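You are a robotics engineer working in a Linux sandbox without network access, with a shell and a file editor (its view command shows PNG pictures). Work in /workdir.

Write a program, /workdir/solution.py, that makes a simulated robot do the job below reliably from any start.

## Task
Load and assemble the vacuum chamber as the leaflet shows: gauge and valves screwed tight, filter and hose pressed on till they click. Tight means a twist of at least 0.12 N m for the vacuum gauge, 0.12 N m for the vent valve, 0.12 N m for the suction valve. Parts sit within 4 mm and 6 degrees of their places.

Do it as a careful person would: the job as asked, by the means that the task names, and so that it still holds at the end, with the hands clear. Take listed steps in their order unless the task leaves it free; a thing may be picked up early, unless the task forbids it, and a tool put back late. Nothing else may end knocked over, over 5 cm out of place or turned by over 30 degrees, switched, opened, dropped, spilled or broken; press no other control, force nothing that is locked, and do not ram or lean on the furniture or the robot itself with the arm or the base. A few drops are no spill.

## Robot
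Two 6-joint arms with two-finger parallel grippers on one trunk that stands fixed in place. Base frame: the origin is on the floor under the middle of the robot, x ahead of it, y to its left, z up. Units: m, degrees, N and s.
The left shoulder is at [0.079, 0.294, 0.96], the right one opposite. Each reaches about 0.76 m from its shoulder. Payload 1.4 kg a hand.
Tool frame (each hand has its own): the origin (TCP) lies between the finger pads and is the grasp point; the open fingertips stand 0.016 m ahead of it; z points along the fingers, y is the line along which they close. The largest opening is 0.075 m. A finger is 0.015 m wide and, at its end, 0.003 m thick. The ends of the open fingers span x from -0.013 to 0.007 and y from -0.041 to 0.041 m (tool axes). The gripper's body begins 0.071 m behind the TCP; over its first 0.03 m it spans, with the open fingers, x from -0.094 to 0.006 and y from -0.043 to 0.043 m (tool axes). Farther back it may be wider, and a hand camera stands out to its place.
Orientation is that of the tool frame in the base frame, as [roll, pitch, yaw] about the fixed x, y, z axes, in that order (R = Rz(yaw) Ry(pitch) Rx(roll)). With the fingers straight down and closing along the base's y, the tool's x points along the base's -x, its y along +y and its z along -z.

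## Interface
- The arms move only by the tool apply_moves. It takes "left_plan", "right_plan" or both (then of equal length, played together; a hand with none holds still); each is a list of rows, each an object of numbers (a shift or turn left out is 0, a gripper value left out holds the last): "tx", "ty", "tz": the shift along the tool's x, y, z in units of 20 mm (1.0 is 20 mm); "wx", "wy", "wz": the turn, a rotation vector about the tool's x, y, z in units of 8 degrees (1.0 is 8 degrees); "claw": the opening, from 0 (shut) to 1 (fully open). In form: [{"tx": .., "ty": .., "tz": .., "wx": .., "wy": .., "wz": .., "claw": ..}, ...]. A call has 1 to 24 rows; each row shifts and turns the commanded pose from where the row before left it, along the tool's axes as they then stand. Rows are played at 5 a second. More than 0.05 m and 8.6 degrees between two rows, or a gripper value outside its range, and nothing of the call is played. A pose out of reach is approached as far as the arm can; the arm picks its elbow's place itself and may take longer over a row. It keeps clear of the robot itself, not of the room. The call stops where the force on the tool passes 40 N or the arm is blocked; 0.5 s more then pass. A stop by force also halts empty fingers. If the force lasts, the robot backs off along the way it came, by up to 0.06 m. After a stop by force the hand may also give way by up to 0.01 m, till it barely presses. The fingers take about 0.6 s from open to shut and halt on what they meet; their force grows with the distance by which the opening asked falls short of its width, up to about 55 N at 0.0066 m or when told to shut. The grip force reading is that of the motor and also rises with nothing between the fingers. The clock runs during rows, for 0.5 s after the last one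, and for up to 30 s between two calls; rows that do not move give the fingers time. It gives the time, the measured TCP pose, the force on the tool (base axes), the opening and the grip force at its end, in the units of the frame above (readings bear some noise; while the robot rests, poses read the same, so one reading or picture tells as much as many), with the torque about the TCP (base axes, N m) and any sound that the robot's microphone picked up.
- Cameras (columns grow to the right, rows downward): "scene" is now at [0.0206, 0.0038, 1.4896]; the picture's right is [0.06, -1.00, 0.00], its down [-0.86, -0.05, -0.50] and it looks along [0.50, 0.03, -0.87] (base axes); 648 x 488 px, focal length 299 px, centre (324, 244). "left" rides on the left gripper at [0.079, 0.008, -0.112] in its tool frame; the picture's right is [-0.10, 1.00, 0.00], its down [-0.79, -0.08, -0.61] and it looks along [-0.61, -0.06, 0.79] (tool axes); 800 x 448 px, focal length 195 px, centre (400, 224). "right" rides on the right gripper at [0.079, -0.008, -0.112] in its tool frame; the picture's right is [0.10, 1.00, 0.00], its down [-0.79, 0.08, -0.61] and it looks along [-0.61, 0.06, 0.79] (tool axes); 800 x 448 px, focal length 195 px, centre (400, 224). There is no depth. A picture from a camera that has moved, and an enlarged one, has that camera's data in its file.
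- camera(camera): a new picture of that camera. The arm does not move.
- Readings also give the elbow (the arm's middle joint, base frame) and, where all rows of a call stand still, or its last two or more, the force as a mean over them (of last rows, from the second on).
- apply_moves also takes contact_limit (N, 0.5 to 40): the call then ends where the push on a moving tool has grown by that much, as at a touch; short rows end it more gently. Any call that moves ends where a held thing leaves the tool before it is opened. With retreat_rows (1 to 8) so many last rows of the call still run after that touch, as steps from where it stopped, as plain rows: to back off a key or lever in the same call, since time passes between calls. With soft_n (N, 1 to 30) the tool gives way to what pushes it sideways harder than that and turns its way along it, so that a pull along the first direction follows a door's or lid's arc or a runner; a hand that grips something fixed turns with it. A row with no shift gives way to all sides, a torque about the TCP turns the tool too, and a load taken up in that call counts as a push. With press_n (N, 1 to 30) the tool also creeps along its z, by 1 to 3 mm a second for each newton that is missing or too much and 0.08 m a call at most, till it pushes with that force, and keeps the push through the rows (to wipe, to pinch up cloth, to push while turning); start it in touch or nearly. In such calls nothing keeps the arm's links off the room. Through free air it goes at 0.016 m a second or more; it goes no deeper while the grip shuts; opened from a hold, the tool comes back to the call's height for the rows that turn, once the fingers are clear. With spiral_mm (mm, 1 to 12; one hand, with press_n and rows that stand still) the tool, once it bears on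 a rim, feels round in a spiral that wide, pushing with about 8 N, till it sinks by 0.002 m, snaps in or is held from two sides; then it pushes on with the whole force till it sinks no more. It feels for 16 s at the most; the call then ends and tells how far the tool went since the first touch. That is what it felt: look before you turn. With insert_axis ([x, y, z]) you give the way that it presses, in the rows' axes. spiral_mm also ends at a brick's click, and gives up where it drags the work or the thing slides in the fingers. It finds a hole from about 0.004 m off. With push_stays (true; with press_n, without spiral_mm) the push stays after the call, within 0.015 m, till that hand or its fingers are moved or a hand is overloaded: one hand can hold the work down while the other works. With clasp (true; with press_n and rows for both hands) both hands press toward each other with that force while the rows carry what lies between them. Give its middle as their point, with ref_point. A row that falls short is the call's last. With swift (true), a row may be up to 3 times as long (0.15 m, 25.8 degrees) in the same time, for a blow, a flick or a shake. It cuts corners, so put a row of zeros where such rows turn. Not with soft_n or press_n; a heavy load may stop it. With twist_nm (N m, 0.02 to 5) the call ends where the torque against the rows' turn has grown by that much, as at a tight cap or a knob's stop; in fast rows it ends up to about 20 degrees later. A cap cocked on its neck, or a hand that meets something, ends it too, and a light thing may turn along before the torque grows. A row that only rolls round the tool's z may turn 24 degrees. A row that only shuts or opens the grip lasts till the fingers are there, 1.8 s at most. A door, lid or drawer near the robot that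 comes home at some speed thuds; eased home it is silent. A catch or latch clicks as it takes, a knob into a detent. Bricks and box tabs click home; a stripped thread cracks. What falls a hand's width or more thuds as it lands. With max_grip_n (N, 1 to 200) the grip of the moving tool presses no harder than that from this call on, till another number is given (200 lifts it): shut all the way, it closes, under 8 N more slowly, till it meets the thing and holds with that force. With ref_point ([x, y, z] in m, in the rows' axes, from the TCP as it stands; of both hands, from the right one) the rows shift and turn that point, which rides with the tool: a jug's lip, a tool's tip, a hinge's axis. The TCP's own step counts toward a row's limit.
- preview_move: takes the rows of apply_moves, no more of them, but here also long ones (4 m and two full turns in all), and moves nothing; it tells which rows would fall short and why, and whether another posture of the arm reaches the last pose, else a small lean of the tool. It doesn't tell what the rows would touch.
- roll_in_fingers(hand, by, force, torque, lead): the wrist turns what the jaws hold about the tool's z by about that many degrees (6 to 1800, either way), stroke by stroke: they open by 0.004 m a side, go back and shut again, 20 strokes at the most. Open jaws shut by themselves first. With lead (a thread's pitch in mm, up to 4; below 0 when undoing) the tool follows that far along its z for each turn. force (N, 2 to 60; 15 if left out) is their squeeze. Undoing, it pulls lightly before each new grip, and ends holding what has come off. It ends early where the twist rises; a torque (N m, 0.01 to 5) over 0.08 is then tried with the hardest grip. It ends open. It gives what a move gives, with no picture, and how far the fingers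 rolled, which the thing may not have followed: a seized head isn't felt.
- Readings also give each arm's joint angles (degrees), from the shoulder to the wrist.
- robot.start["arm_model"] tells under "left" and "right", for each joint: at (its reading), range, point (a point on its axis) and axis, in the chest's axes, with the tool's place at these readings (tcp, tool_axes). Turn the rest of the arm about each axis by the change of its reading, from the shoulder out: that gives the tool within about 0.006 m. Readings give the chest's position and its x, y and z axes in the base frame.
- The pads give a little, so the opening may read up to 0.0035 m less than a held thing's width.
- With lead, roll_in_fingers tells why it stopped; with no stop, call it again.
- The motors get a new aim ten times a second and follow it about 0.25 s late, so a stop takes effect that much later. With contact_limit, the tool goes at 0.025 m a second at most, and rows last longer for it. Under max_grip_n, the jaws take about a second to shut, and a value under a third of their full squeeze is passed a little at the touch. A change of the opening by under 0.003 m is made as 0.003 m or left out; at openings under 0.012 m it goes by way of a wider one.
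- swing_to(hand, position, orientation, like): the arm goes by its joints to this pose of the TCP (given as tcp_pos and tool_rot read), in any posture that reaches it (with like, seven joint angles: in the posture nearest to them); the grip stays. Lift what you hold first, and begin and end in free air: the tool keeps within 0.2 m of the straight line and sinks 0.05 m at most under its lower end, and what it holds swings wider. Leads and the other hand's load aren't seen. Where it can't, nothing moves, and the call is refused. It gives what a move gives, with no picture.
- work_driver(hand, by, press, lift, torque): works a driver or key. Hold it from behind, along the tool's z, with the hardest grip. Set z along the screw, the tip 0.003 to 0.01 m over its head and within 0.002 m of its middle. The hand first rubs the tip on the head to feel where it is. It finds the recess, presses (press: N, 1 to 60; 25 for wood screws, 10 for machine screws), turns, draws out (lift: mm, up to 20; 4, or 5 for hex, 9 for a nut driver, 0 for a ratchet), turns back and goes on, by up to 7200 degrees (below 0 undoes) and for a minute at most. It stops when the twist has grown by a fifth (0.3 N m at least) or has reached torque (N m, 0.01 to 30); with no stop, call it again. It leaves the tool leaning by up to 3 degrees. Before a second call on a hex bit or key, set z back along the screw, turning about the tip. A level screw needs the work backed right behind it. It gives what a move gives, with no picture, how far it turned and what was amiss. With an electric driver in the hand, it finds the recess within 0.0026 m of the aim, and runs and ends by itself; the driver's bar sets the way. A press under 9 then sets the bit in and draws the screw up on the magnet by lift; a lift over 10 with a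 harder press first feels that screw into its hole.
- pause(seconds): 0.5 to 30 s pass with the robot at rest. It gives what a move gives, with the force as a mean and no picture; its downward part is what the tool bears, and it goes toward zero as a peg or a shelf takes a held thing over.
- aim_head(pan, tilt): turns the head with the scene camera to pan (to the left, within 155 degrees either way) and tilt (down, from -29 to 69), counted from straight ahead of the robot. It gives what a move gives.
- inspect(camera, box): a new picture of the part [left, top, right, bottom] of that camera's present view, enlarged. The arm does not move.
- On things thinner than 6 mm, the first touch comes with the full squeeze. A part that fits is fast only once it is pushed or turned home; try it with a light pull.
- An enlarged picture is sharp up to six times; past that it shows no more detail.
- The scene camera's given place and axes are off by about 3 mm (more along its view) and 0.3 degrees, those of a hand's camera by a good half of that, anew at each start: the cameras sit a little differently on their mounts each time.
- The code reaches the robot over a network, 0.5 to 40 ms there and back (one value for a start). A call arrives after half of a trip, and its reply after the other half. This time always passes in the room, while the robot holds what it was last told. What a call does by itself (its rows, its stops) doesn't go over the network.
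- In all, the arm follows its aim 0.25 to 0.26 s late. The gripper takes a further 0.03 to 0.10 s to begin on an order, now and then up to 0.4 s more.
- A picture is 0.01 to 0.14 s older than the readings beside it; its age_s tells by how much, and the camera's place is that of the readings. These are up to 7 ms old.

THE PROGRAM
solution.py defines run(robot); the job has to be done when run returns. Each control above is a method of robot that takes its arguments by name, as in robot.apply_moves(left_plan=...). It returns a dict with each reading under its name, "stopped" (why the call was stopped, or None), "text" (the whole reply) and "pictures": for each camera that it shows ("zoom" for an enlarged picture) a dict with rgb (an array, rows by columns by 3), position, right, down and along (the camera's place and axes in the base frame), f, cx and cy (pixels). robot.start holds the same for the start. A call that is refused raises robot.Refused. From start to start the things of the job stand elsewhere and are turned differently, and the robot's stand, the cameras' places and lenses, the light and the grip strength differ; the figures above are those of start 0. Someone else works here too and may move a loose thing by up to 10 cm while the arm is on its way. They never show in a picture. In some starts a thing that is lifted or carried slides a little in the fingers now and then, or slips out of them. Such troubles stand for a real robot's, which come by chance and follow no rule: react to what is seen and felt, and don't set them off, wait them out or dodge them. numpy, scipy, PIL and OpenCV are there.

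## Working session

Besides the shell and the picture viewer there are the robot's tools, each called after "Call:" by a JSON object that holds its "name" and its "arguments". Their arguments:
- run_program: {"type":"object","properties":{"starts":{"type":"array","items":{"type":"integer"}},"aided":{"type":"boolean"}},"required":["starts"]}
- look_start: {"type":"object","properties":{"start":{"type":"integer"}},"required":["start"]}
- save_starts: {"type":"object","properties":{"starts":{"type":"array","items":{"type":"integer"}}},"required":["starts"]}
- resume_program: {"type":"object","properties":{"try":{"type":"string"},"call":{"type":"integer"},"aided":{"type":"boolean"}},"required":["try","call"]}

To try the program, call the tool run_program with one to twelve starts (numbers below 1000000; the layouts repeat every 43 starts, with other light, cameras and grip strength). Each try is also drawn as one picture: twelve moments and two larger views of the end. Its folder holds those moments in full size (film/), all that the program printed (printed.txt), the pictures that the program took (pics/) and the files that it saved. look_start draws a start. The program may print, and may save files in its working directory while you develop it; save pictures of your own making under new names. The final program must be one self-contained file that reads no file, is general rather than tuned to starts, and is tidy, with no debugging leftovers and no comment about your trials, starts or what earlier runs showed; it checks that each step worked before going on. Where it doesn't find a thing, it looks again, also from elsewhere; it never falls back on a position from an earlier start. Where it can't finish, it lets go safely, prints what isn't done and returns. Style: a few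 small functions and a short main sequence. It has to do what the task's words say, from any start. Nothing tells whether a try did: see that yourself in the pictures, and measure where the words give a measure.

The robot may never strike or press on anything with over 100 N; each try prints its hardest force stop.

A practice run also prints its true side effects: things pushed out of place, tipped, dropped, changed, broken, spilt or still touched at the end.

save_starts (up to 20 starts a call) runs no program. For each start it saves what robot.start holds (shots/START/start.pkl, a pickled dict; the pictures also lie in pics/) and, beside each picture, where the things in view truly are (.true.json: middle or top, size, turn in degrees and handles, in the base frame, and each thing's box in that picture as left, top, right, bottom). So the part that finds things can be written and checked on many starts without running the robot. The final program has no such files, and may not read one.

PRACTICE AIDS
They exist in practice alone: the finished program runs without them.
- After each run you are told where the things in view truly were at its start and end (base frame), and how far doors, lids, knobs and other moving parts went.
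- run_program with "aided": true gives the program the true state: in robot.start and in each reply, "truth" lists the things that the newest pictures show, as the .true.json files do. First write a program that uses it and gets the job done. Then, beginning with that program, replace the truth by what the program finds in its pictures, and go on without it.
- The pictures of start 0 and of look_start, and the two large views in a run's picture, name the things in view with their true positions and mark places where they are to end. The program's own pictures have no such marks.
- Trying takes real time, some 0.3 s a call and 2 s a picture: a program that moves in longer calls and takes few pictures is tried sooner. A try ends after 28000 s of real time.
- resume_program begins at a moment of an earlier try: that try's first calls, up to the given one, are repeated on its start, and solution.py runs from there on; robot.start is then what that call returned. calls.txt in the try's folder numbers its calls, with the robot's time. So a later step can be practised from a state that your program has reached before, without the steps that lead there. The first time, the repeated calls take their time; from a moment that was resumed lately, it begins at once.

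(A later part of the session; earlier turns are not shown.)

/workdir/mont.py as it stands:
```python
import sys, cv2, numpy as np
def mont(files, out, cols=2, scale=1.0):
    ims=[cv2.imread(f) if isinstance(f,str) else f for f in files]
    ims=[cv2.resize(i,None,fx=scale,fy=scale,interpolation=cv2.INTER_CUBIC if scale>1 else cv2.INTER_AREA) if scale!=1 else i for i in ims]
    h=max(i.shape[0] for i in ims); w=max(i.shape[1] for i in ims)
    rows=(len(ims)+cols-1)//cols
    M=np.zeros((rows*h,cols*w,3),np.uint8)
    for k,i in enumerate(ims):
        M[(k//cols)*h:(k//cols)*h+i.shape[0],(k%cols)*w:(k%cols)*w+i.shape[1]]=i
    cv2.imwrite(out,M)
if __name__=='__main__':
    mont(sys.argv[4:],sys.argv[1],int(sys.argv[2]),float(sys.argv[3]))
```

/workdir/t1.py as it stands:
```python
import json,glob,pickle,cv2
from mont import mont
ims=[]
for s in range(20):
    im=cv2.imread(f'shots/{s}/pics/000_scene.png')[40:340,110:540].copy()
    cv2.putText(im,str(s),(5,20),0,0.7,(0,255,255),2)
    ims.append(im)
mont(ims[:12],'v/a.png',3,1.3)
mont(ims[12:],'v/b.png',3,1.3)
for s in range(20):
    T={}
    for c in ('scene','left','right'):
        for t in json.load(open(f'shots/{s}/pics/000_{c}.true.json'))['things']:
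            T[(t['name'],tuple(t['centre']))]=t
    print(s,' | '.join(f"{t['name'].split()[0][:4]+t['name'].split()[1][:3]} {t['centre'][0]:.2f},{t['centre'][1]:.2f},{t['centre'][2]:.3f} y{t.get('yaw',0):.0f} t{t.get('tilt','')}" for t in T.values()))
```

View /workdir/v/a.png

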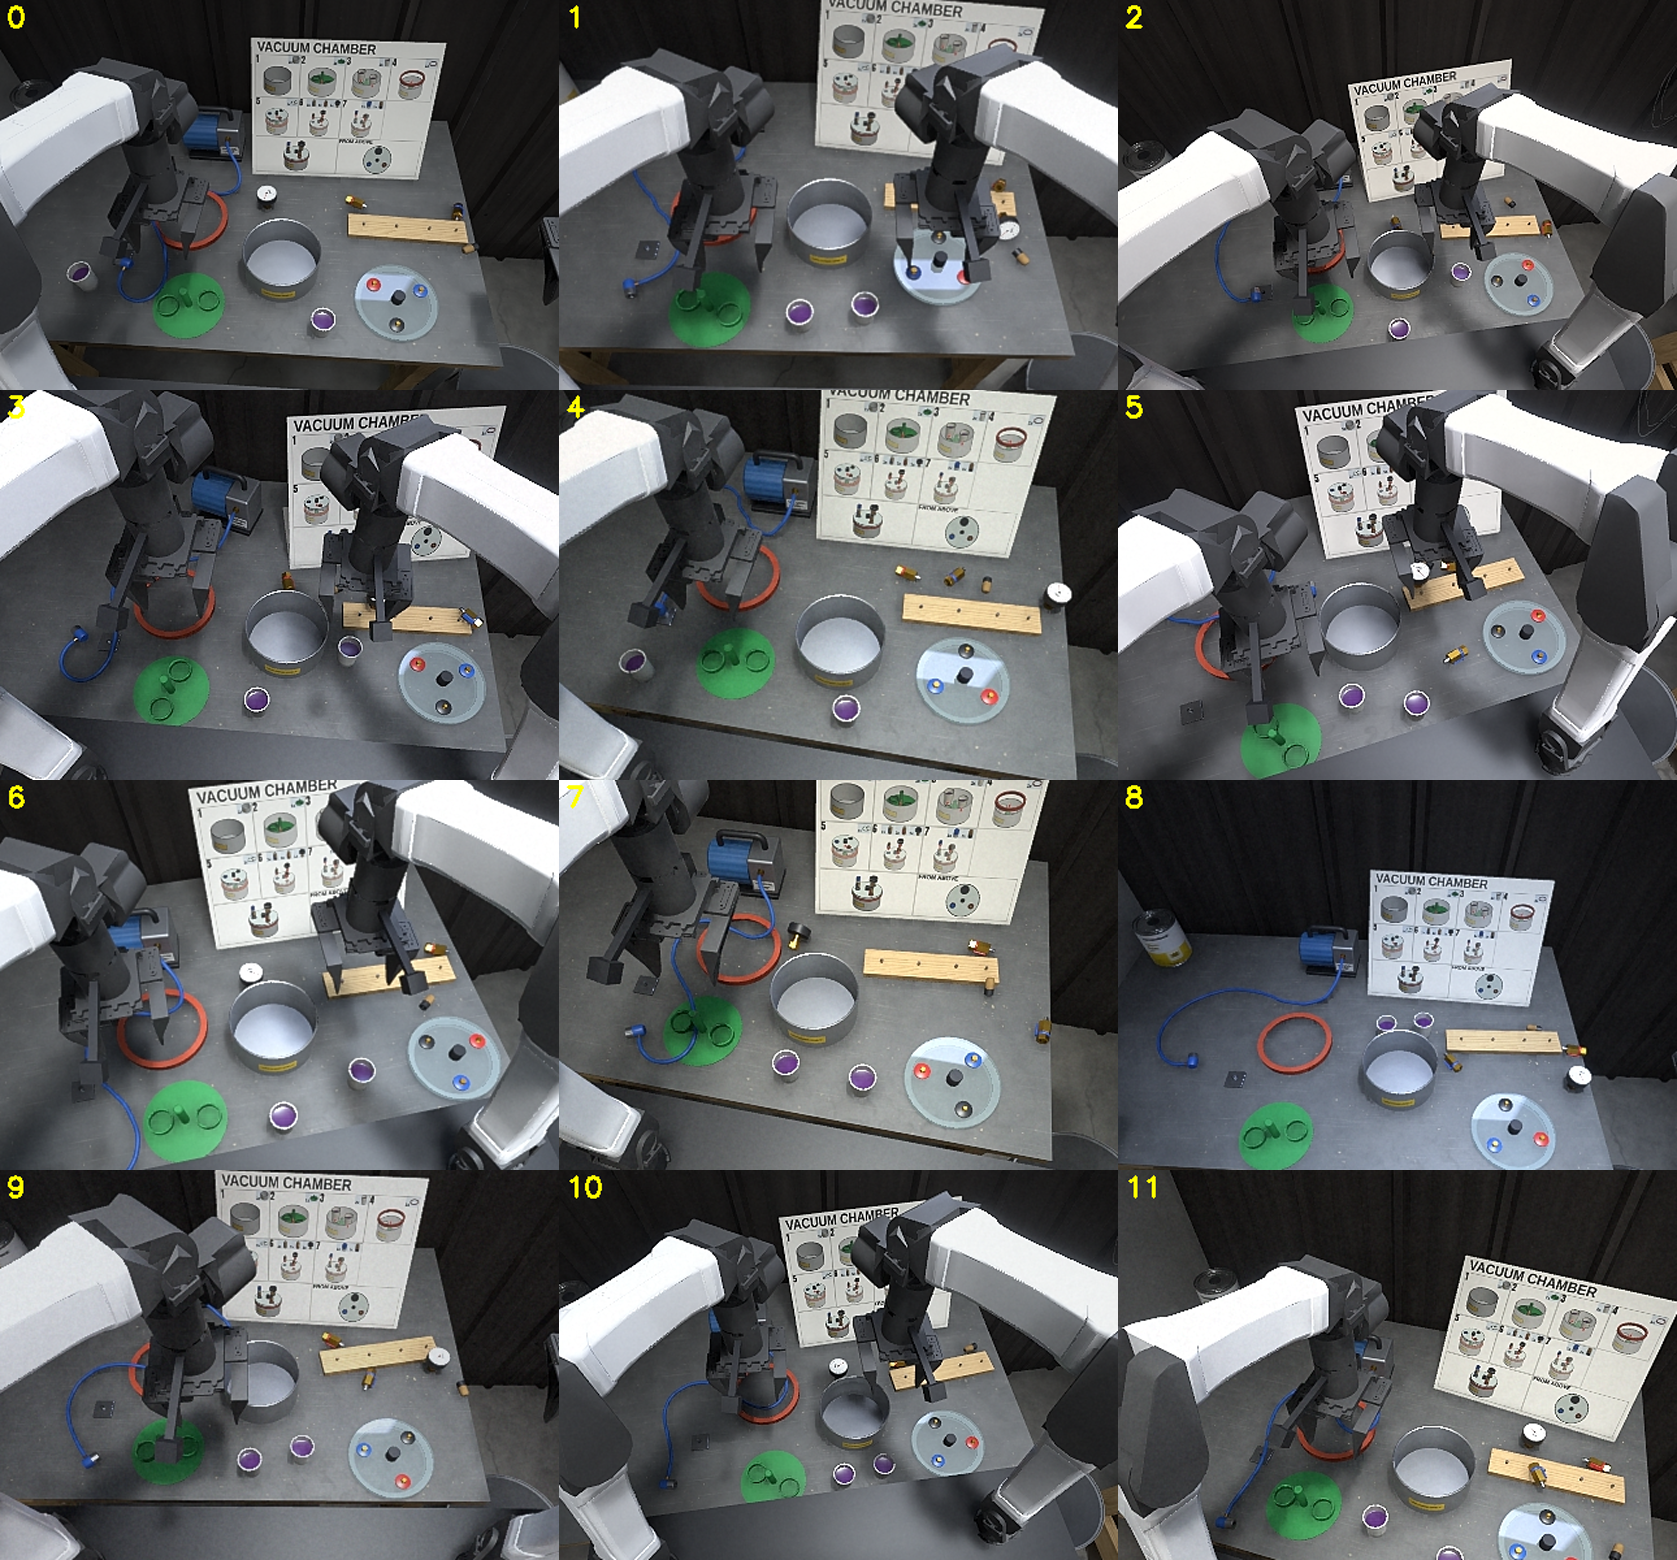

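```bash
cd /workdir; sed -i "s/t\['name'\].split()\[0\]\[:4\]+t\['name'\].split()\[1\]\[:3\]/t['name'][:3]+t['name'].split()[-1][:4]/" t1.py; python3 t1.py
```

```text
0 chapot 0.44,0.03,0.782 y-92 t0 | cupcarr 0.35,0.22,0.774 y102 t0 | silcup 0.38,0.44,0.769 y147 t0 | silcup 0.31,-0.06,0.769 y124 t0 | rimgask 0.57,0.25,0.747 y-91 t0 | chalid 0.38,-0.21,0.760 y85 t0 | vacgaug 0.62,0.07,0.764 y-149 t0 | venvalv 0.64,-0.15,0.750 y-26 t91 | sucvalv 0.61,-0.38,0.756 y-19 t79 | airfilt 0.52,-0.39,0.749 y116 t92 | hoscoup 0.43,0.37,0.757 y164 t90 | vachose 0.55,0.27,0.758 y0 t | fithold 0.56,-0.26,0.752 y-92 t0
1 chapot 0.49,0.02,0.782 y-91 t0 | cupcarr 0.33,0.24,0.774 y-110 t0 | silcup 0.31,0.07,0.769 y-153 t0 | silcup 0.32,-0.04,0.769 y91 t0 | rimgask 0.56,0.27,0.747 y-75 t0 | chalid 0.43,-0.19,0.760 y-95 t0 | vacgaug 0.52,-0.33,0.760 y-149 t73 | venvalv 0.62,-0.34,0.756 y18 t123 | sucvalv 0.64,-0.19,0.755 y2 t116 | airfilt 0.45,-0.35,0.749 y134 t92 | hoscoup 0.37,0.40,0.751 y114 t90 | fithold 0.58,-0.22,0.752 y-94 t0 | vachose 0.61,0.34,0.753 y0 t
2 chapot 0.36,-0.06,0.782 y-89 t0 | cupcarr 0.28,0.14,0.774 y97 t0 | silcup 0.20,-0.04,0.769 y-68 t0 | silcup 0.32,-0.20,0.769 y-72 t0 | rimgask 0.48,0.16,0.747 y-91 t0 | chalid 0.29,-0.35,0.760 y-10 t0 | vacgaug 0.59,-0.16,0.764 y-107 t180 | venvalv 0.43,-0.48,0.750 y-102 t91 | sucvalv 0.51,-0.07,0.750 y99 t91 | airfilt 0.54,-0.41,0.749 y104 t92 | hoscoup 0.35,0.30,0.757 y101 t90 | fithold 0.47,-0.33,0.752 y-95 t0 | lealeaf 0.72,-0.20,0.873 y-84 t0 | vachose 0.55,0.28,0.753 y0 t
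3 chapot 0.38,0.02,0.782 y-92 t0 | cupcarr 0.26,0.23,0.774 y-15 t0 | silcup 0.24,0.06,0.769 y-172 t0 | silcup 0.36,-0.11,0.769 y-172 t0 | rimgask 0.46,0.27,0.747 y-87 t0 | chalid 0.32,-0.30,0.760 y87 t0 | vacgaug 0.48,-0.17,0.780 y-14 t0 | venvalv 0.53,0.02,0.750 y-77 t91 | sucvalv 0.47,-0.37,0.767 y-45 t90 | airfilt 0.52,-0.08,0.749 y-164 t92 | hoscoup 0.37,0.45,0.751 y-30 t90 | fithold 0.46,-0.24,0.752 y-89 t0 | vachose 0.47,0.34,0.754 y0 t | lealeaf 0.70,-0.17,0.873 y-80 t0
4 chapot 0.38,0.07,0.782 y-90 t0 | cupcarr 0.33,0.26,0.774 y-79 t0 | silcup 0.28,0.43,0.769 y-133 t0 | silcup 0.25,0.04,0.769 y107 t0 | rimgask 0.52,0.31,0.747 y-89 t0 | chalid 0.36,-0.16,0.760 y-93 t0 | vacgaug 0.56,-0.33,0.764 y44 t0 | venvalv 0.59,-0.04,0.750 y-18 t91 | sucvalv 0.60,-0.14,0.750 y50 t91 | airfilt 0.58,-0.20,0.749 y95 t93 | hoscoup 0.41,0.43,0.763 y-90 t0 | fithold 0.51,-0.17,0.752 y-88 t0 | vachose 0.65,0.40,0.754 y0 t
5 chapot 0.41,-0.07,0.782 y93 t0 | cupcarr 0.25,0.13,0.774 y-150 t0 | silcup 0.27,-0.02,0.769 y-93 t0 | silcup 0.22,-0.13,0.769 y-31 t0 | rimgask 0.48,0.17,0.747 y-81 t0 | chalid 0.31,-0.40,0.760 y-25 t0 | vacgaug 0.50,-0.23,0.780 y-114 t0 | venvalv 0.52,-0.32,0.750 y-24 t91 | sucvalv 0.31,-0.24,0.750 y-168 t91 | airfilt 0.55,-0.27,0.749 y116 t93 | hoscoup 0.56,0.00,0.751 y-97 t90 | fithold 0.47,-0.33,0.752 y-90 t0 | lealeaf 0.71,-0.27,0.873 y-97 t0 | vachose 0.60,0.18,0.756 y0 t
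6 chapot 0.39,-0.08,0.782 y-95 t0 | cupcarr 0.26,0.11,0.774 y85 t0 | silcup 0.22,-0.06,0.769 y-106 t0 | silcup 0.27,-0.21,0.769 y-112 t0 | rimgask 0.45,0.13,0.747 y-90 t0 | chalid 0.28,-0.41,0.760 y-41 t0 | vacgaug 0.52,-0.06,0.764 y-76 t0 | venvalv 0.53,-0.47,0.750 y-24 t91 | sucvalv 0.54,-0.38,0.750 y151 t91 | airfilt 0.40,-0.40,0.749 y37 t92 | hoscoup 0.20,0.35,0.751 y-121 t90 | vachose 0.38,0.20,0.757 y0 t | fithold 0.48,-0.34,0.752 y-92 t0 | vacpump 0.65,0.15,0.809 y-94 t0 | lealeaf 0.72,-0.21,0.873 y-92 t0
7 chapot 0.41,0.13,0.782 y-90 t0 | cupcarr 0.33,0.34,0.774 y-99 t0 | silcup 0.27,0.16,0.769 y84 t0 | silcup 0.27,0.02,0.769 y-94 t0 | rimgask 0.53,0.32,0.747 y-89 t0 | chalid 0.31,-0.14,0.760 y114 t0 | vacgaug 0.56,0.21,0.760 y69 t68 | venvalv 0.62,-0.17,0.750 y-6 t91 | sucvalv 0.45,-0.30,0.750 y80 t91 | airfilt 0.52,-0.19,0.757 y-170 t48 | hoscoup 0.30,0.46,0.751 y32 t90 | vachose 0.46,0.37,0.758 y0 t
8 chapot 0.47,0.01,0.782 y-90 t0 | cupcarr 0.33,0.26,0.774 y103 t0 | silcup 0.61,-0.04,0.769 y55 t0 | silcup 0.59,0.05,0.769 y-89 t0 | rimgask 0.56,0.27,0.747 y-78 t0 | chalid 0.36,-0.22,0.760 y-80 t0 | vacgaug 0.48,-0.37,0.764 y-124 t0 | venvalv 0.57,-0.39,0.750 y168 t91 | sucvalv 0.53,-0.10,0.750 y125 t91 | airfilt 0.63,-0.31,0.749 y153 t92 | hoscoup 0.49,0.49,0.751 y103 t90 | fithold 0.59,-0.23,0.752 y-88 t0
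9 chapot 0.45,0.04,0.782 y86 t0 | cupcarr 0.31,0.23,0.774 y-82 t0 | silcup 0.27,0.06,0.769 y-74 t0 | silcup 0.30,-0.04,0.769 y158 t0 | rimgask 0.51,0.26,0.747 y-88 t0 | chalid 0.29,-0.23,0.760 y-133 t0 | vacgaug 0.52,-0.35,0.764 y-177 t0 | venvalv 0.58,-0.12,0.750 y-30 t91 | sucvalv 0.47,-0.20,0.750 y-115 t91 | airfilt 0.46,-0.40,0.749 y112 t92 | hoscoup 0.28,0.38,0.751 y40 t90 | vachose 0.50,0.29,0.764 y0 t | fithold 0.55,-0.23,0.752 y-80 t0
10 chapot 0.36,-0.09,0.782 y-92 t0 | cupcarr 0.23,0.11,0.774 y-122 t0 | silcup 0.21,-0.05,0.769 y-68 t0 | silcup 0.22,-0.14,0.769 y-105 t0 | rimgask 0.47,0.12,0.747 y-87 t0 | chalid 0.27,-0.30,0.760 y-70 t0 | vacgaug 0.50,-0.07,0.764 y-14 t0 | venvalv 0.51,-0.24,0.753 y2 t90 | sucvalv 0.53,-0.26,0.750 y-34 t91 | airfilt 0.53,-0.44,0.749 y18 t92 | hoscoup 0.26,0.35,0.751 y173 t90 | vachose 0.46,0.23,0.759 y0 t | fithold 0.47,-0.34,0.752 y-85 t0 | vacpump 0.66,0.16,0.809 y-91 t0 | lealeaf 0.70,-0.19,0.873 y-88 t0
11 chapot 0.45,0.07,0.782 y-87 t0 | cupcarr 0.32,0.30,0.774 y-94 t0 | silcup 0.31,0.15,0.769 y56 t0 | silcup 0.27,-0.00,0.769 y-115 t0 | rimgask 0.52,0.30,0.747 y-84 t0 | chalid 0.36,-0.17,0.760 y-89 t0 | vacgaug 0.59,-0.12,0.764 y87 t0 | venvalv 0.57,-0.26,0.752 y-14 t91 | sucvalv 0.50,-0.14,0.768 y121 t91 | airfilt 0.39,-0.29,0.749 y66 t92 | hoscoup 0.24,0.43,0.751 y-171 t90 | vachose 0.50,0.36,0.760 y0 t | fithold 0.52,-0.17,0.752 y-90 t0 | vacpump 0.69,0.30,0.809 y-87 t0
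12 chapot 0.45,0.12,0.782 y-95 t0 | cupcarr 0.37,0.36,0.774 y-86 t0 | silcup 0.26,0.23,0.769 y-144 t0 | silcup 0.30,0.01,0.769 y162 t0 | rimgask 0.59,0.38,0.747 y-88 t0 | chalid 0.39,-0.13,0.760 y-90 t0 | vacgaug 0.60,0.13,0.764 y-43 t0 | venvalv 0.45,-0.27,0.750 y-139 t91 | sucvalv 0.54,-0.31,0.752 y-102 t91 | airfilt 0.59,-0.25,0.749 y-106 t92 | hoscoup 0.43,0.61,0.751 y-166 t90 | vachose 0.53,0.45,0.756 y0 t | fithold 0.54,-0.15,0.752 y-89 t0
13 chapot 0.42,0.01,0.782 y-90 t0 | cupcarr 0.30,0.23,0.774 y125 t0 | silcup 0.29,0.08,0.769 y51 t0 | silcup 0.28,-0.06,0.769 y11 t0 | rimgask 0.53,0.23,0.747 y-95 t0 | chalid 0.35,-0.24,0.760 y-32 t0 | vacgaug 0.58,-0.14,0.764 y-117 t0 | venvalv 0.48,-0.40,0.750 y-87 t91 | sucvalv 0.56,-0.27,0.757 y28 t120 | airfilt 0.58,-0.38,0.749 y-75 t92 | hoscoup 0.29,0.41,0.751 y98 t90 | vachose 0.54,0.34,0.753 y0 t | fithold 0.52,-0.23,0.752 y-90 t0
14 chapot 0.38,0.12,0.782 y-90 t0 | cupcarr 0.28,0.30,0.774 y2 t0 | silcup 0.24,0.09,0.769 y50 t0 | silcup 0.23,0.00,0.769 y-128 t0 | rimgask 0.47,0.36,0.747 y-83 t0 | chalid 0.26,-0.18,0.760 y-71 t0 | vacgaug 0.50,0.08,0.764 y143 t0 | venvalv 0.34,-0.03,0.750 y97 t91 | sucvalv 0.45,-0.18,0.750 y109 t91 | airfilt 0.51,-0.26,0.749 y-45 t92 | hoscoup 0.53,0.19,0.751 y-135 t90 | vachose 0.60,0.38,0.756 y0 t | fithold 0.51,-0.10,0.752 y-91 t0
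15 chapot 0.34,-0.07,0.782 y-91 t0 | cupcarr 0.25,0.11,0.774 y-90 t0 | silcup 0.53,-0.08,0.769 y21 t0 | silcup 0.21,-0.02,0.769 y-11 t0 | rimgask 0.47,0.12,0.747 y-94 t0 | chalid 0.27,-0.30,0.760 y-87 t0 | vacgaug 0.37,-0.34,0.772 y-61 t153 | venvalv 0.53,-0.46,0.750 y-71 t91 | sucvalv 0.48,-0.28,0.766 y174 t91 | airfilt 0.53,-0.36,0.749 y132 t93 | hoscoup 0.35,0.42,0.751 y61 t90 | fithold 0.46,-0.34,0.752 y-86 t0 | vachose 0.54,0.27,0.753 y0 t | lealeaf 0.72,-0.24,0.873 y-85 t0
16 chapot 0.38,-0.00,0.782 y-93 t0 | cupcarr 0.29,0.18,0.774 y3 t0 | silcup 0.22,0.04,0.769 y-52 t0 | silcup 0.22,-0.11,0.769 y-98 t0 | rimgask 0.47,0.19,0.747 y-90 t0 | chalid 0.29,-0.26,0.760 y13 t0 | vacgaug 0.39,-0.43,0.764 y-8 t0 | venvalv 0.50,-0.42,0.766 y-161 t90 | sucvalv 0.51,-0.22,0.764 y-21 t57 | airfilt 0.54,-0.13,0.749 y-161 t92 | hoscoup 0.34,0.37,0.753 y84 t102 | fithold 0.47,-0.29,0.752 y-87 t0 | vachose 0.58,0.28,0.753 y0 t | vacpump 0.67,0.12,0.809 y-98 t0 | lealeaf 0.67,-0.22,0.873 y-92 t0
17 chapot 0.47,0.04,0.782 y-86 t0 | cupcarr 0.39,0.24,0.774 y-88 t0 | silcup 0.33,0.08,0.769 y97 t0 | silcup 0.30,-0.00,0.769 y48 t0 | rimgask 0.57,0.24,0.747 y-90 t0 | chalid 0.34,-0.23,0.760 y-20 t0 | vacgaug 0.51,-0.12,0.764 y-179 t0 | venvalv 0.36,-0.08,0.750 y-5 t91 | sucvalv 0.59,0.03,0.750 y161 t91 | airfilt 0.55,-0.38,0.749 y-166 t93 | hoscoup 0.29,0.36,0.751 y121 t90 | vachose 0.56,0.30,0.752 y0 t | fithold 0.57,-0.23,0.752 y-90 t0 | vacpump 0.73,0.17,0.809 y-92 t0
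18 chapot 0.47,0.04,0.782 y-89 t0 | cupcarr 0.38,0.23,0.774 y9 t0 | silcup 0.30,0.08,0.769 y17 t0 | silcup 0.34,-0.08,0.769 y40 t0 | rimgask 0.58,0.24,0.747 y-88 t0 | chalid 0.36,-0.27,0.760 y55 t0 | vacgaug 0.44,-0.21,0.759 y102 t67 | venvalv 0.61,-0.04,0.750 y-39 t91 | sucvalv 0.43,-0.10,0.750 y-171 t91 | airfilt 0.65,-0.29,0.749 y-71 t92 | hoscoup 0.30,0.41,0.751 y-179 t90 | vachose 0.56,0.33,0.759 y0 t | vacpump 0.74,0.25,0.809 y-89 t0 | fithold 0.58,-0.22,0.752 y-91 t0
19 chapot 0.42,0.12,0.782 y-90 t0 | cupcarr 0.31,0.31,0.774 y-154 t0 | silcup 0.30,0.15,0.769 y-117 t0 | silcup 0.26,0.06,0.769 y-165 t0 | rimgask 0.53,0.34,0.747 y-93 t0 | chalid 0.35,-0.18,0.760 y-12 t0 | vacgaug 0.56,0.09,0.764 y27 t0 | venvalv 0.47,-0.01,0.752 y-155 t91 | sucvalv 0.60,-0.01,0.750 y56 t91 | airfilt 0.54,-0.29,0.749 y145 t92 | hoscoup 0.55,0.21,0.751 y-21 t90 | fithold 0.52,-0.12,0.752 y-90 t0
```

View /workdir/v/b.png

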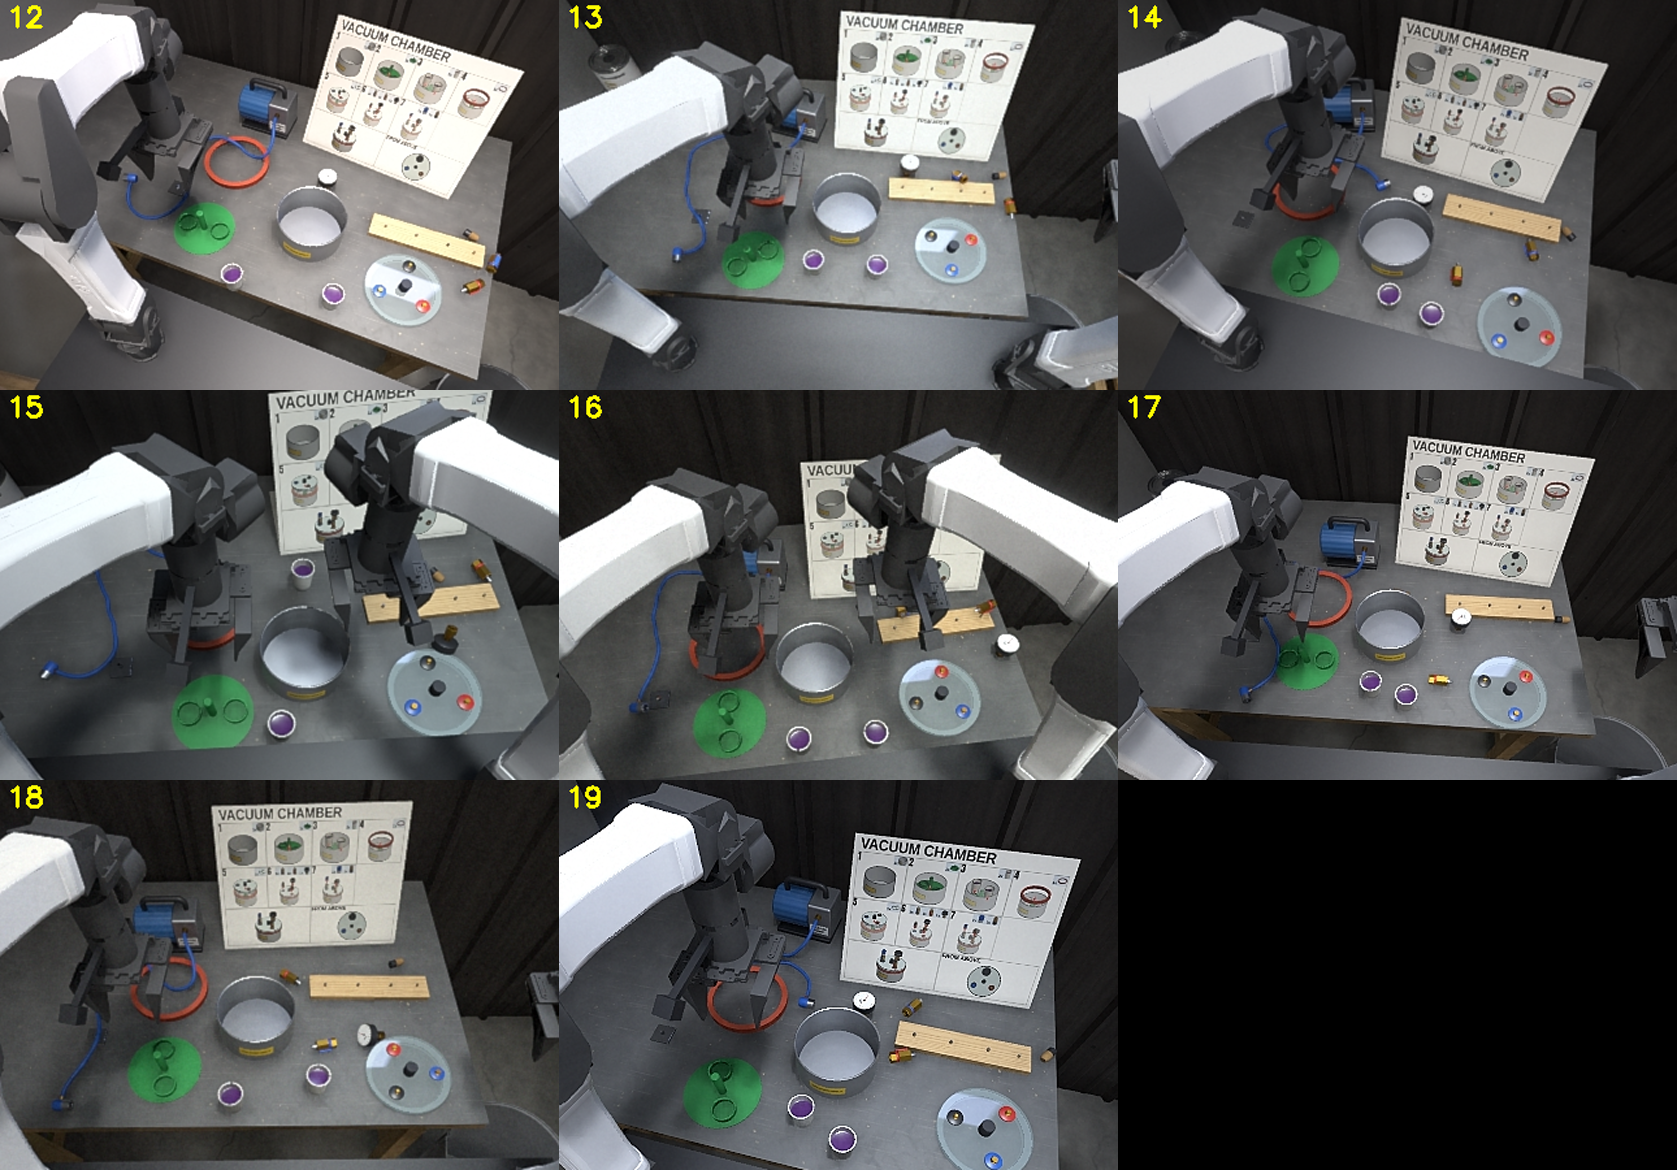

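Call:
{"name": "look_start", "arguments": {"start": 6}}

```text
time_s: 0.0
left_tcp_pos: [0.3063, 0.1339, 0.9743]
left_tool_rot: [179.9, 0.3, 179.8]
left_wrist_force: [-0.1, 0.7, 0.8]
left_moment: [-0.03, -0.02, -0.01]
left_width: 0.0751
left_grip_force: 0.1
left_joint angles: [30.0, 13.5, 0.0, 90.7, 75.6, 90.3, 29.8]
left_elbow: [0.1309, 0.2589, 1.2169]
right_tcp_pos: [0.3377, -0.2049, 0.9742]
right_tool_rot: [-179.7, 0.1, -179.9]
right_wrist_force: [1.0, 0.0, -0.9]
right_moment: [-0.04, 0.0, 0.01]
right_width: 0.0751
right_grip_force: 0.1
right_joint angles: [16.6, 13.8, 0.0, 90.3, 75.8, 90.3, 16.5]
right_elbow: [0.1402, -0.276, 1.2159]
chest position: [0.0002, 0.0001, 0.9601]
chest axes: [[1.0, 0.0, 0.0], [0.0, 1.0, 0.0], [0.0, 0.0, 1.0]]
head pan, tilt: [-12.0, 63.9]
pictures: runs/003_start6/pics/000_scene.png, runs/003_start6/pics/000_right.png, runs/003_start6/pics/000_left.png
```

View /workdir/runs/003_start6/pics/000_scene.png

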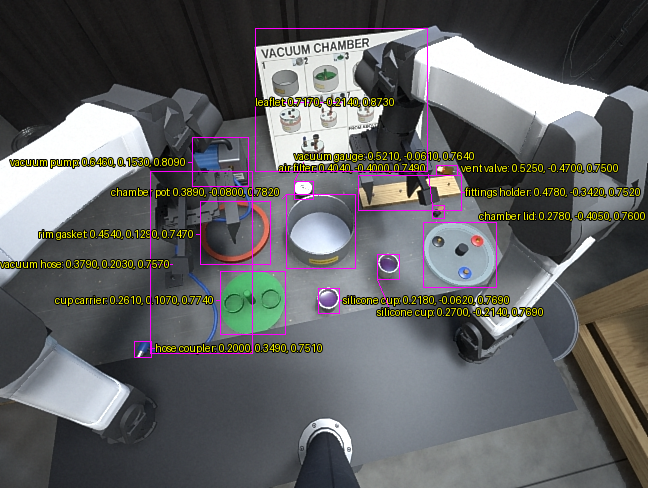

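Call:
{"name": "save_starts", "arguments": {"starts": [20,21,22,23,24,25,26,27,28,29,30,31]}}

```text
shots/20: start.pkl, pics/000_scene.true.json, pics/000_right.true.json, pics/000_left.true.json
shots/21: start.pkl, pics/000_scene.true.json, pics/000_right.true.json, pics/000_left.true.json
shots/22: start.pkl, pics/000_scene.true.json, pics/000_right.true.json, pics/000_left.true.json
shots/23: start.pkl, pics/000_scene.true.json, pics/000_right.true.json, pics/000_left.true.json
shots/24: start.pkl, pics/000_scene.true.json, pics/000_right.true.json, pics/000_left.true.json
shots/25: start.pkl, pics/000_scene.true.json, pics/000_right.true.json, pics/000_left.true.json
shots/26: start.pkl, pics/000_scene.true.json, pics/000_right.true.json, pics/000_left.true.json
shots/27: start.pkl, pics/000_scene.true.json, pics/000_right.true.json, pics/000_left.true.json
shots/28: start.pkl, pics/000_scene.true.json, pics/000_right.true.json, pics/000_left.true.json
shots/29: start.pkl, pics/000_scene.true.json, pics/000_right.true.json, pics/000_left.true.json
shots/30: start.pkl, pics/000_scene.true.json, pics/000_right.true.json, pics/000_left.true.json
shots/31: start.pkl, pics/000_scene.true.json, pics/000_right.true.json, pics/000_left.true.json
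```

```bash
cd /workdir; sed -i "s/range(20)/range(20,32)/; /ims\[12:\]/d" t1.py; python3 t1.py
```

```text
20 chapot 0.35,0.01,0.782 y87 t0 | cupcarr 0.28,0.25,0.774 y-99 t0 | silcup 0.23,-0.15,0.769 y62 t0 | silcup 0.36,-0.14,0.769 y-12 t0 | rimgask 0.47,0.24,0.747 y-90 t0 | chalid 0.29,-0.29,0.760 y-98 t0 | vacgaug 0.54,-0.31,0.764 y-9 t0 | venvalv 0.53,-0.14,0.760 y-66 t69 | sucvalv 0.46,-0.39,0.750 y-134 t91 | airfilt 0.42,-0.14,0.749 y149 t93 | hoscoup 0.50,0.11,0.751 y138 t90 | fithold 0.47,-0.23,0.752 y-90 t0 | vachose 0.55,0.01,0.758 y0 t | lealeaf 0.71,-0.13,0.873 y-98 t0
21 chapot 0.50,0.03,0.782 y-101 t0 | cupcarr 0.39,0.23,0.774 y-87 t0 | silcup 0.35,0.06,0.769 y55 t0 | silcup 0.33,-0.04,0.769 y-41 t0 | rimgask 0.58,0.23,0.747 y-87 t0 | chalid 0.40,-0.32,0.760 y-28 t0 | vacgaug 0.62,-0.21,0.764 y-122 t0 | venvalv 0.64,-0.13,0.750 y145 t91 | sucvalv 0.36,-0.17,0.750 y-121 t91 | airfilt 0.56,-0.39,0.749 y-151 t92 | hoscoup 0.30,0.35,0.751 y89 t90 | fithold 0.57,-0.23,0.752 y-90 t0 | vachose 0.56,0.31,0.752 y0 t
22 chapot 0.46,0.04,0.782 y-97 t0 | cupcarr 0.36,0.26,0.774 y-83 t0 | silcup 0.39,-0.10,0.769 y-92 t0 | silcup 0.63,-0.03,0.769 y-164 t0 | rimgask 0.59,0.25,0.747 y-88 t0 | chalid 0.35,-0.30,0.760 y133 t0 | vacgaug 0.64,0.12,0.764 y-81 t0 | venvalv 0.53,-0.14,0.750 y47 t91 | sucvalv 0.65,-0.26,0.752 y-10 t91 | airfilt 0.51,-0.33,0.749 y78 t92 | hoscoup 0.36,0.40,0.751 y-9 t90 | vachose 0.56,0.29,0.767 y0 t | fithold 0.59,-0.24,0.752 y-86 t0
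23 chapot 0.51,0.03,0.782 y-91 t0 | cupcarr 0.33,0.24,0.774 y-106 t0 | silcup 0.36,0.06,0.769 y28 t0 | silcup 0.38,-0.06,0.769 y161 t0 | rimgask 0.54,0.23,0.747 y-85 t0 | chalid 0.38,-0.25,0.760 y173 t0 | vacgaug 0.48,-0.12,0.764 y33 t180 | venvalv 0.55,-0.40,0.750 y-7 t91 | sucvalv 0.55,-0.31,0.750 y-178 t91 | airfilt 0.47,-0.37,0.749 y-69 t92 | hoscoup 0.40,0.38,0.751 y154 t90 | fithold 0.61,-0.23,0.752 y-89 t0
24 chapot 0.36,-0.07,0.782 y-94 t0 | cupcarr 0.25,0.14,0.774 y136 t0 | silcup 0.54,-0.01,0.769 y15 t0 | silcup 0.23,-0.02,0.769 y76 t0 | rimgask 0.48,0.12,0.747 y-91 t0 | chalid 0.29,-0.42,0.760 y-143 t0 | vacgaug 0.55,-0.13,0.760 y-93 t72 | venvalv 0.54,-0.44,0.750 y-49 t91 | sucvalv 0.52,-0.20,0.767 y-169 t90 | airfilt 0.41,-0.24,0.749 y56 t92 | hoscoup 0.46,0.42,0.751 y132 t89 | vachose 0.56,0.26,0.752 y0 t | fithold 0.51,-0.22,0.752 y-81 t0
25 chapot 0.49,0.09,0.782 y-89 t0 | cupcarr 0.38,0.31,0.774 y-99 t0 | silcup 0.33,0.09,0.769 y100 t0 | silcup 0.33,-0.07,0.769 y63 t0 | rimgask 0.57,0.29,0.747 y-90 t0 | chalid 0.41,-0.23,0.760 y174 t0 | vacgaug 0.50,-0.08,0.764 y-137 t0 | venvalv 0.39,-0.06,0.750 y-126 t91 | sucvalv 0.64,-0.24,0.750 y-47 t91 | airfilt 0.61,0.01,0.749 y123 t92 | hoscoup 0.37,0.59,0.751 y127 t90 | vachose 0.50,0.53,0.756 y0 t | fithold 0.56,-0.19,0.752 y-92 t0
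26 chapot 0.45,-0.07,0.782 y167 t0 | cupcarr 0.23,0.09,0.774 y56 t0 | silcup 0.38,-0.22,0.769 y83 t0 | silcup 0.26,-0.13,0.769 y-81 t0 | rimgask 0.46,0.15,0.747 y-94 t0 | chalid 0.29,-0.41,0.760 y75 t0 | vacgaug 0.53,-0.34,0.764 y76 t0 | venvalv 0.32,-0.26,0.750 y-35 t91 | sucvalv 0.53,-0.42,0.750 y-2 t91 | airfilt 0.49,-0.28,0.765 y-39 t92 | hoscoup 0.31,0.35,0.751 y106 t90 | fithold 0.48,-0.35,0.752 y-95 t0 | lealeaf 0.70,-0.24,0.873 y-89 t0 | vachose 0.55,0.23,0.753 y0 t
27 chapot 0.47,0.05,0.782 y-95 t0 | cupcarr 0.37,0.25,0.774 y-82 t0 | silcup 0.33,0.04,0.769 y114 t0 | silcup 0.38,-0.09,0.769 y-144 t0 | rimgask 0.59,0.26,0.747 y-96 t0 | chalid 0.35,-0.27,0.760 y-51 t0 | vacgaug 0.46,-0.11,0.764 y-83 t0 | venvalv 0.31,-0.11,0.750 y24 t91 | sucvalv 0.57,0.01,0.750 y-71 t91 | airfilt 0.50,-0.31,0.757 y176 t53 | hoscoup 0.34,0.48,0.751 y89 t90 | fithold 0.54,-0.22,0.752 y-88 t0
28 chapot 0.43,0.00,0.782 y-85 t0 | cupcarr 0.37,0.21,0.774 y70 t0 | silcup 0.27,0.06,0.769 y130 t0 | silcup 0.30,-0.07,0.769 y5 t0 | rimgask 0.59,0.22,0.747 y-90 t0 | chalid 0.39,-0.22,0.760 y-76 t0 | vacgaug 0.62,-0.14,0.764 y-106 t0 | venvalv 0.54,-0.35,0.763 y151 t60 | sucvalv 0.63,-0.07,0.750 y-173 t91 | airfilt 0.52,-0.15,0.757 y-159 t0 | hoscoup 0.42,0.38,0.754 y161 t105 | fithold 0.57,-0.24,0.752 y-86 t0
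29 chapot 0.44,0.02,0.782 y-87 t0 | cupcarr 0.32,0.25,0.774 y-165 t0 | silcup 0.28,0.11,0.769 y-96 t0 | silcup 0.26,-0.08,0.769 y-93 t0 | rimgask 0.52,0.24,0.747 y-90 t0 | chalid 0.29,-0.28,0.760 y67 t0 | vacgaug 0.42,-0.12,0.764 y-29 t0 | venvalv 0.53,-0.38,0.750 y109 t91 | sucvalv 0.48,-0.33,0.752 y32 t91 | airfilt 0.47,-0.17,0.749 y87 t92 | hoscoup 0.27,0.44,0.751 y-131 t90 | vachose 0.41,0.28,0.759 y0 t | vacpump 0.67,0.23,0.809 y-88 t0 | fithold 0.55,-0.21,0.752 y-88 t0
30 chapot 0.42,0.09,0.782 y-86 t0 | cupcarr 0.32,0.28,0.774 y97 t0 | silcup 0.25,0.09,0.769 y-10 t0 | silcup 0.27,0.01,0.769 y-111 t0 | rimgask 0.53,0.32,0.747 y-85 t0 | chalid 0.37,-0.12,0.760 y-90 t0 | vacgaug 0.56,-0.19,0.764 y96 t0 | venvalv 0.56,0.14,0.750 y98 t91 | sucvalv 0.40,-0.33,0.750 y-128 t91 | airfilt 0.58,-0.30,0.749 y-90 t92 | hoscoup 0.33,0.41,0.751 y91 t90 | fithold 0.52,-0.16,0.752 y-89 t0 | vachose 0.56,0.39,0.753 y0 t | lealeaf 0.74,-0.12,0.873 y-94 t0
31 chapot 0.38,-0.09,0.782 y-90 t0 | cupcarr 0.26,0.14,0.774 y-71 t0 | silcup 0.22,-0.12,0.769 y-77 t0 | silcup 0.23,-0.21,0.769 y114 t0 | rimgask 0.49,0.12,0.747 y-89 t0 | chalid 0.33,-0.39,0.760 y-172 t0 | vacgaug 0.49,-0.35,0.780 y61 t0 | venvalv 0.54,-0.16,0.750 y158 t91 | sucvalv 0.53,-0.07,0.750 y-6 t91 | hoscoup 0.25,0.01,0.751 y163 t90 | vachose 0.39,0.07,0.759 y0 t | fithold 0.47,-0.33,0.752 y-90 t0 | lealeaf 0.69,-0.26,0.873 y-93 t0
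```

View /workdir/v/a.png

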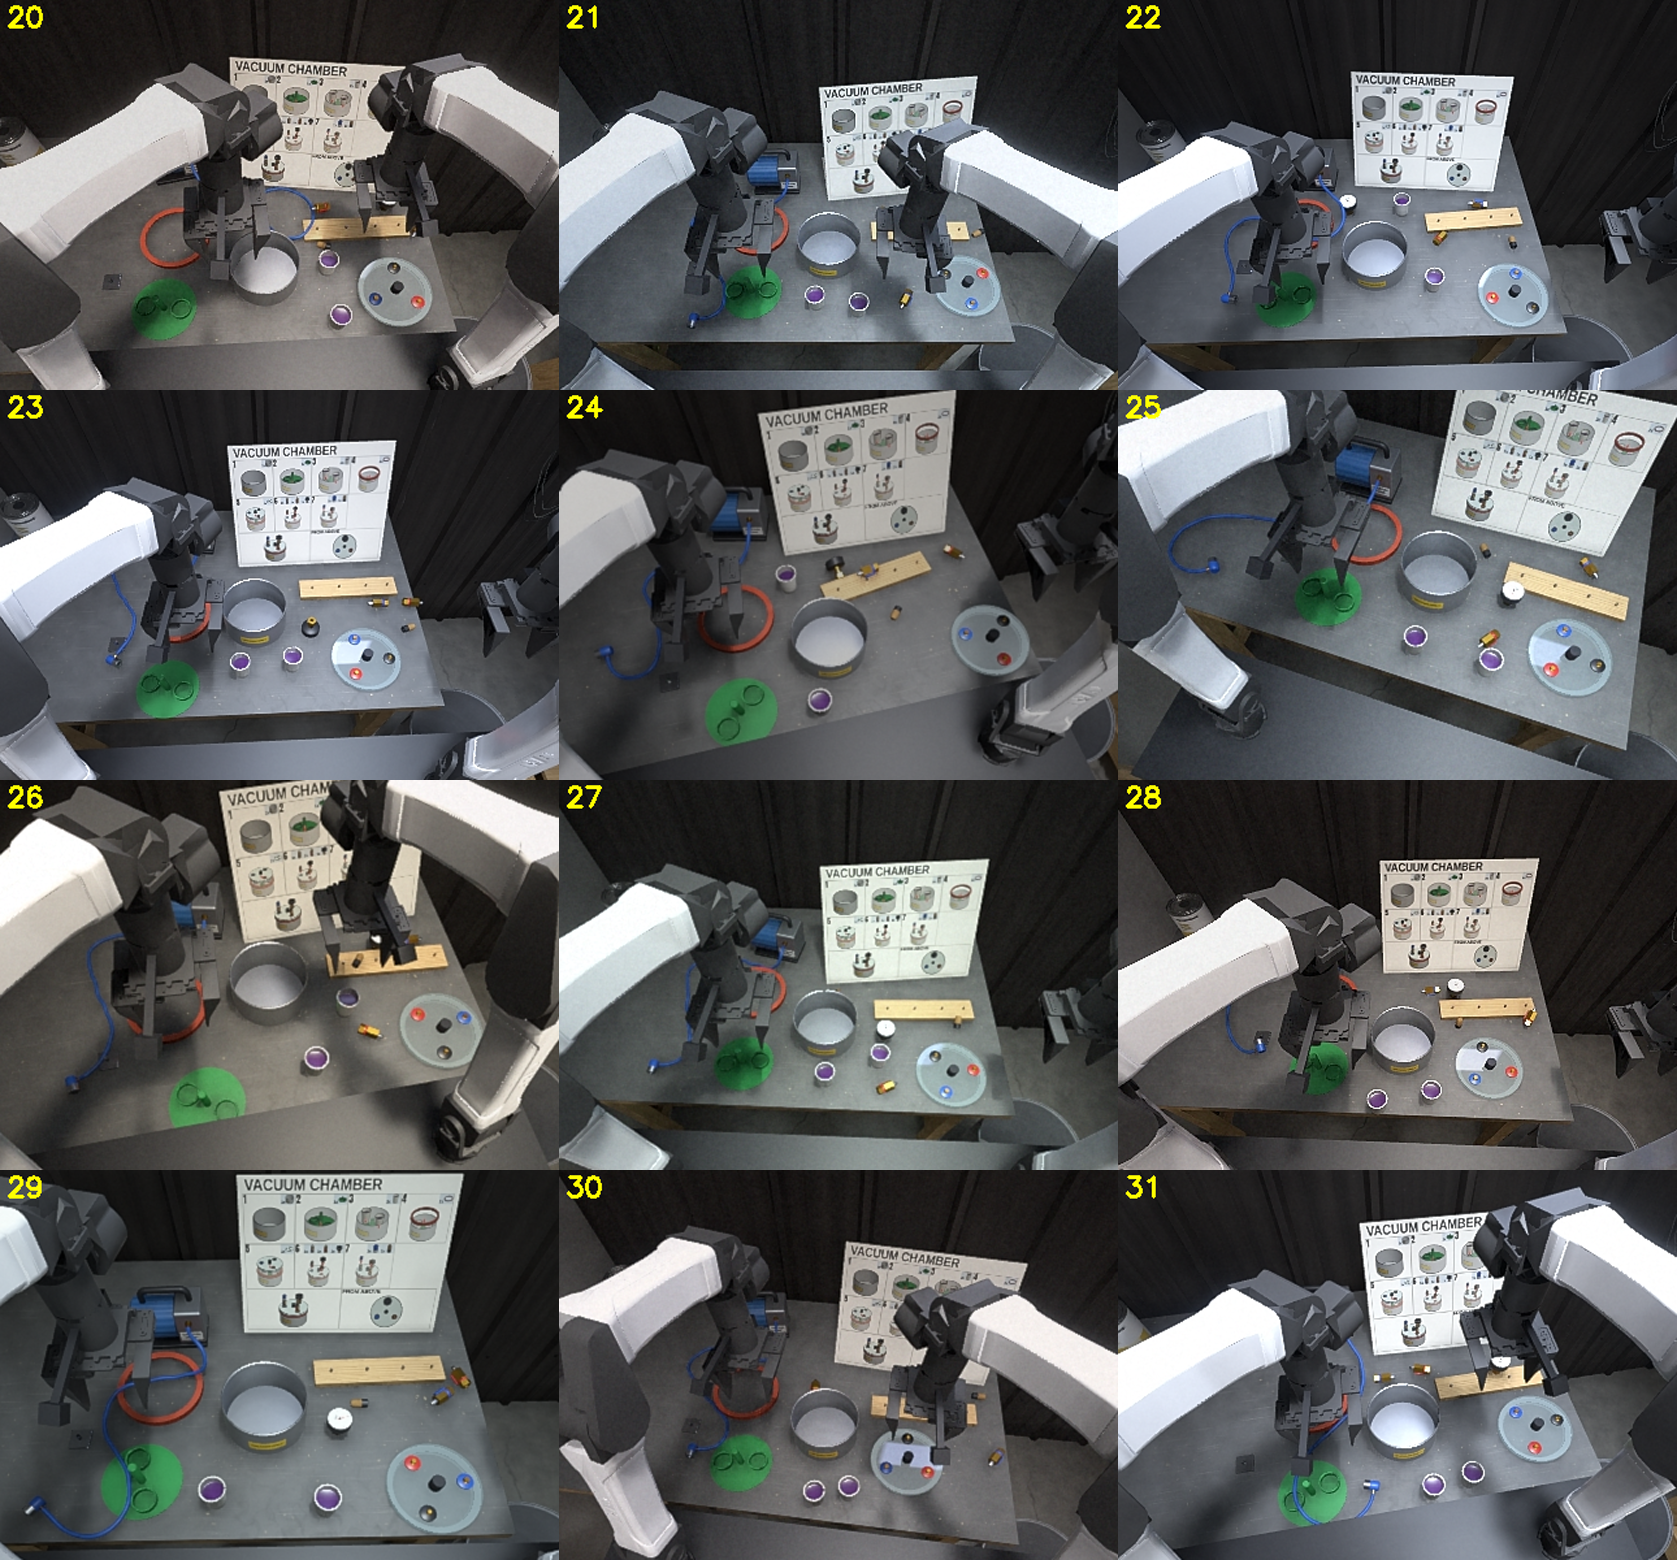

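```bash
cd /workdir; cat > solution.py <<'EOF'
import numpy as np, time, os
from scipy.spatial.transform import Rotation as Rot
def pose(r,h):
    return np.array(r[h+'_tcp_pos']), Rot.from_euler('xyz',r[h+'_tool_rot'],degrees=True)
def run(robot):
    print(os.getcwd(), os.path.exists('/workdir/mont.py'), os.cpu_count())
    r=robot.start
    def go(name,**k):
        t=time.time()
        r=robot.apply_moves(**k)
        print(name,'real %.2f'%(time.time()-t),'t',r['time_s'],r['left_tcp_pos'],r['left_tool_rot'],r['left_wrist_force'],r['left_width'],r['stopped'],list(r.get('pictures',{})))
        return r
    r=go('zero',left_plan=[{}]*3); print(r['text']); print(list(r))
    r=go('zero',left_plan=[{}]*3)
    r=go('up50',left_plan=[{'tz':-0.5}]*5)
    r=go('zero',left_plan=[{}]*3)
    r=go('zero',left_plan=[{}]*3)
    r=go('down50',left_plan=[{'tz':0.5}]*5)
    r=go('zero',left_plan=[{}]*3)
    for i in range(8): r=go('up1',left_plan=[{'tz':-0.1}])
    for i in range(8): r=go('y1',left_plan=[{'ty':0.05}])
    for i in range(8): r=go('y-1',left_plan=[{'ty':-0.05}])
    for i in range(8): r=go('x-1',left_plan=[{'tx':-0.05}])
    for i in range(8): r=go('x+1',left_plan=[{'tx':0.05}])
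    t=time.time(); r=robot.preview_move(left_plan=[{'tx':-30}]); print(time.time()-t,r)
    t=time.time(); r=robot.camera(camera='left'); print(time.time()-t,r['text'],list(r))
    t=time.time(); r=robot.pause(seconds=1); print(time.time()-t,r['text'])
    t=time.time(); r=robot.aim_head(pan=0,tilt=62); print(time.time()-t,r['text'],list(r['pictures']))
EOF
```

```text
(no output)
```

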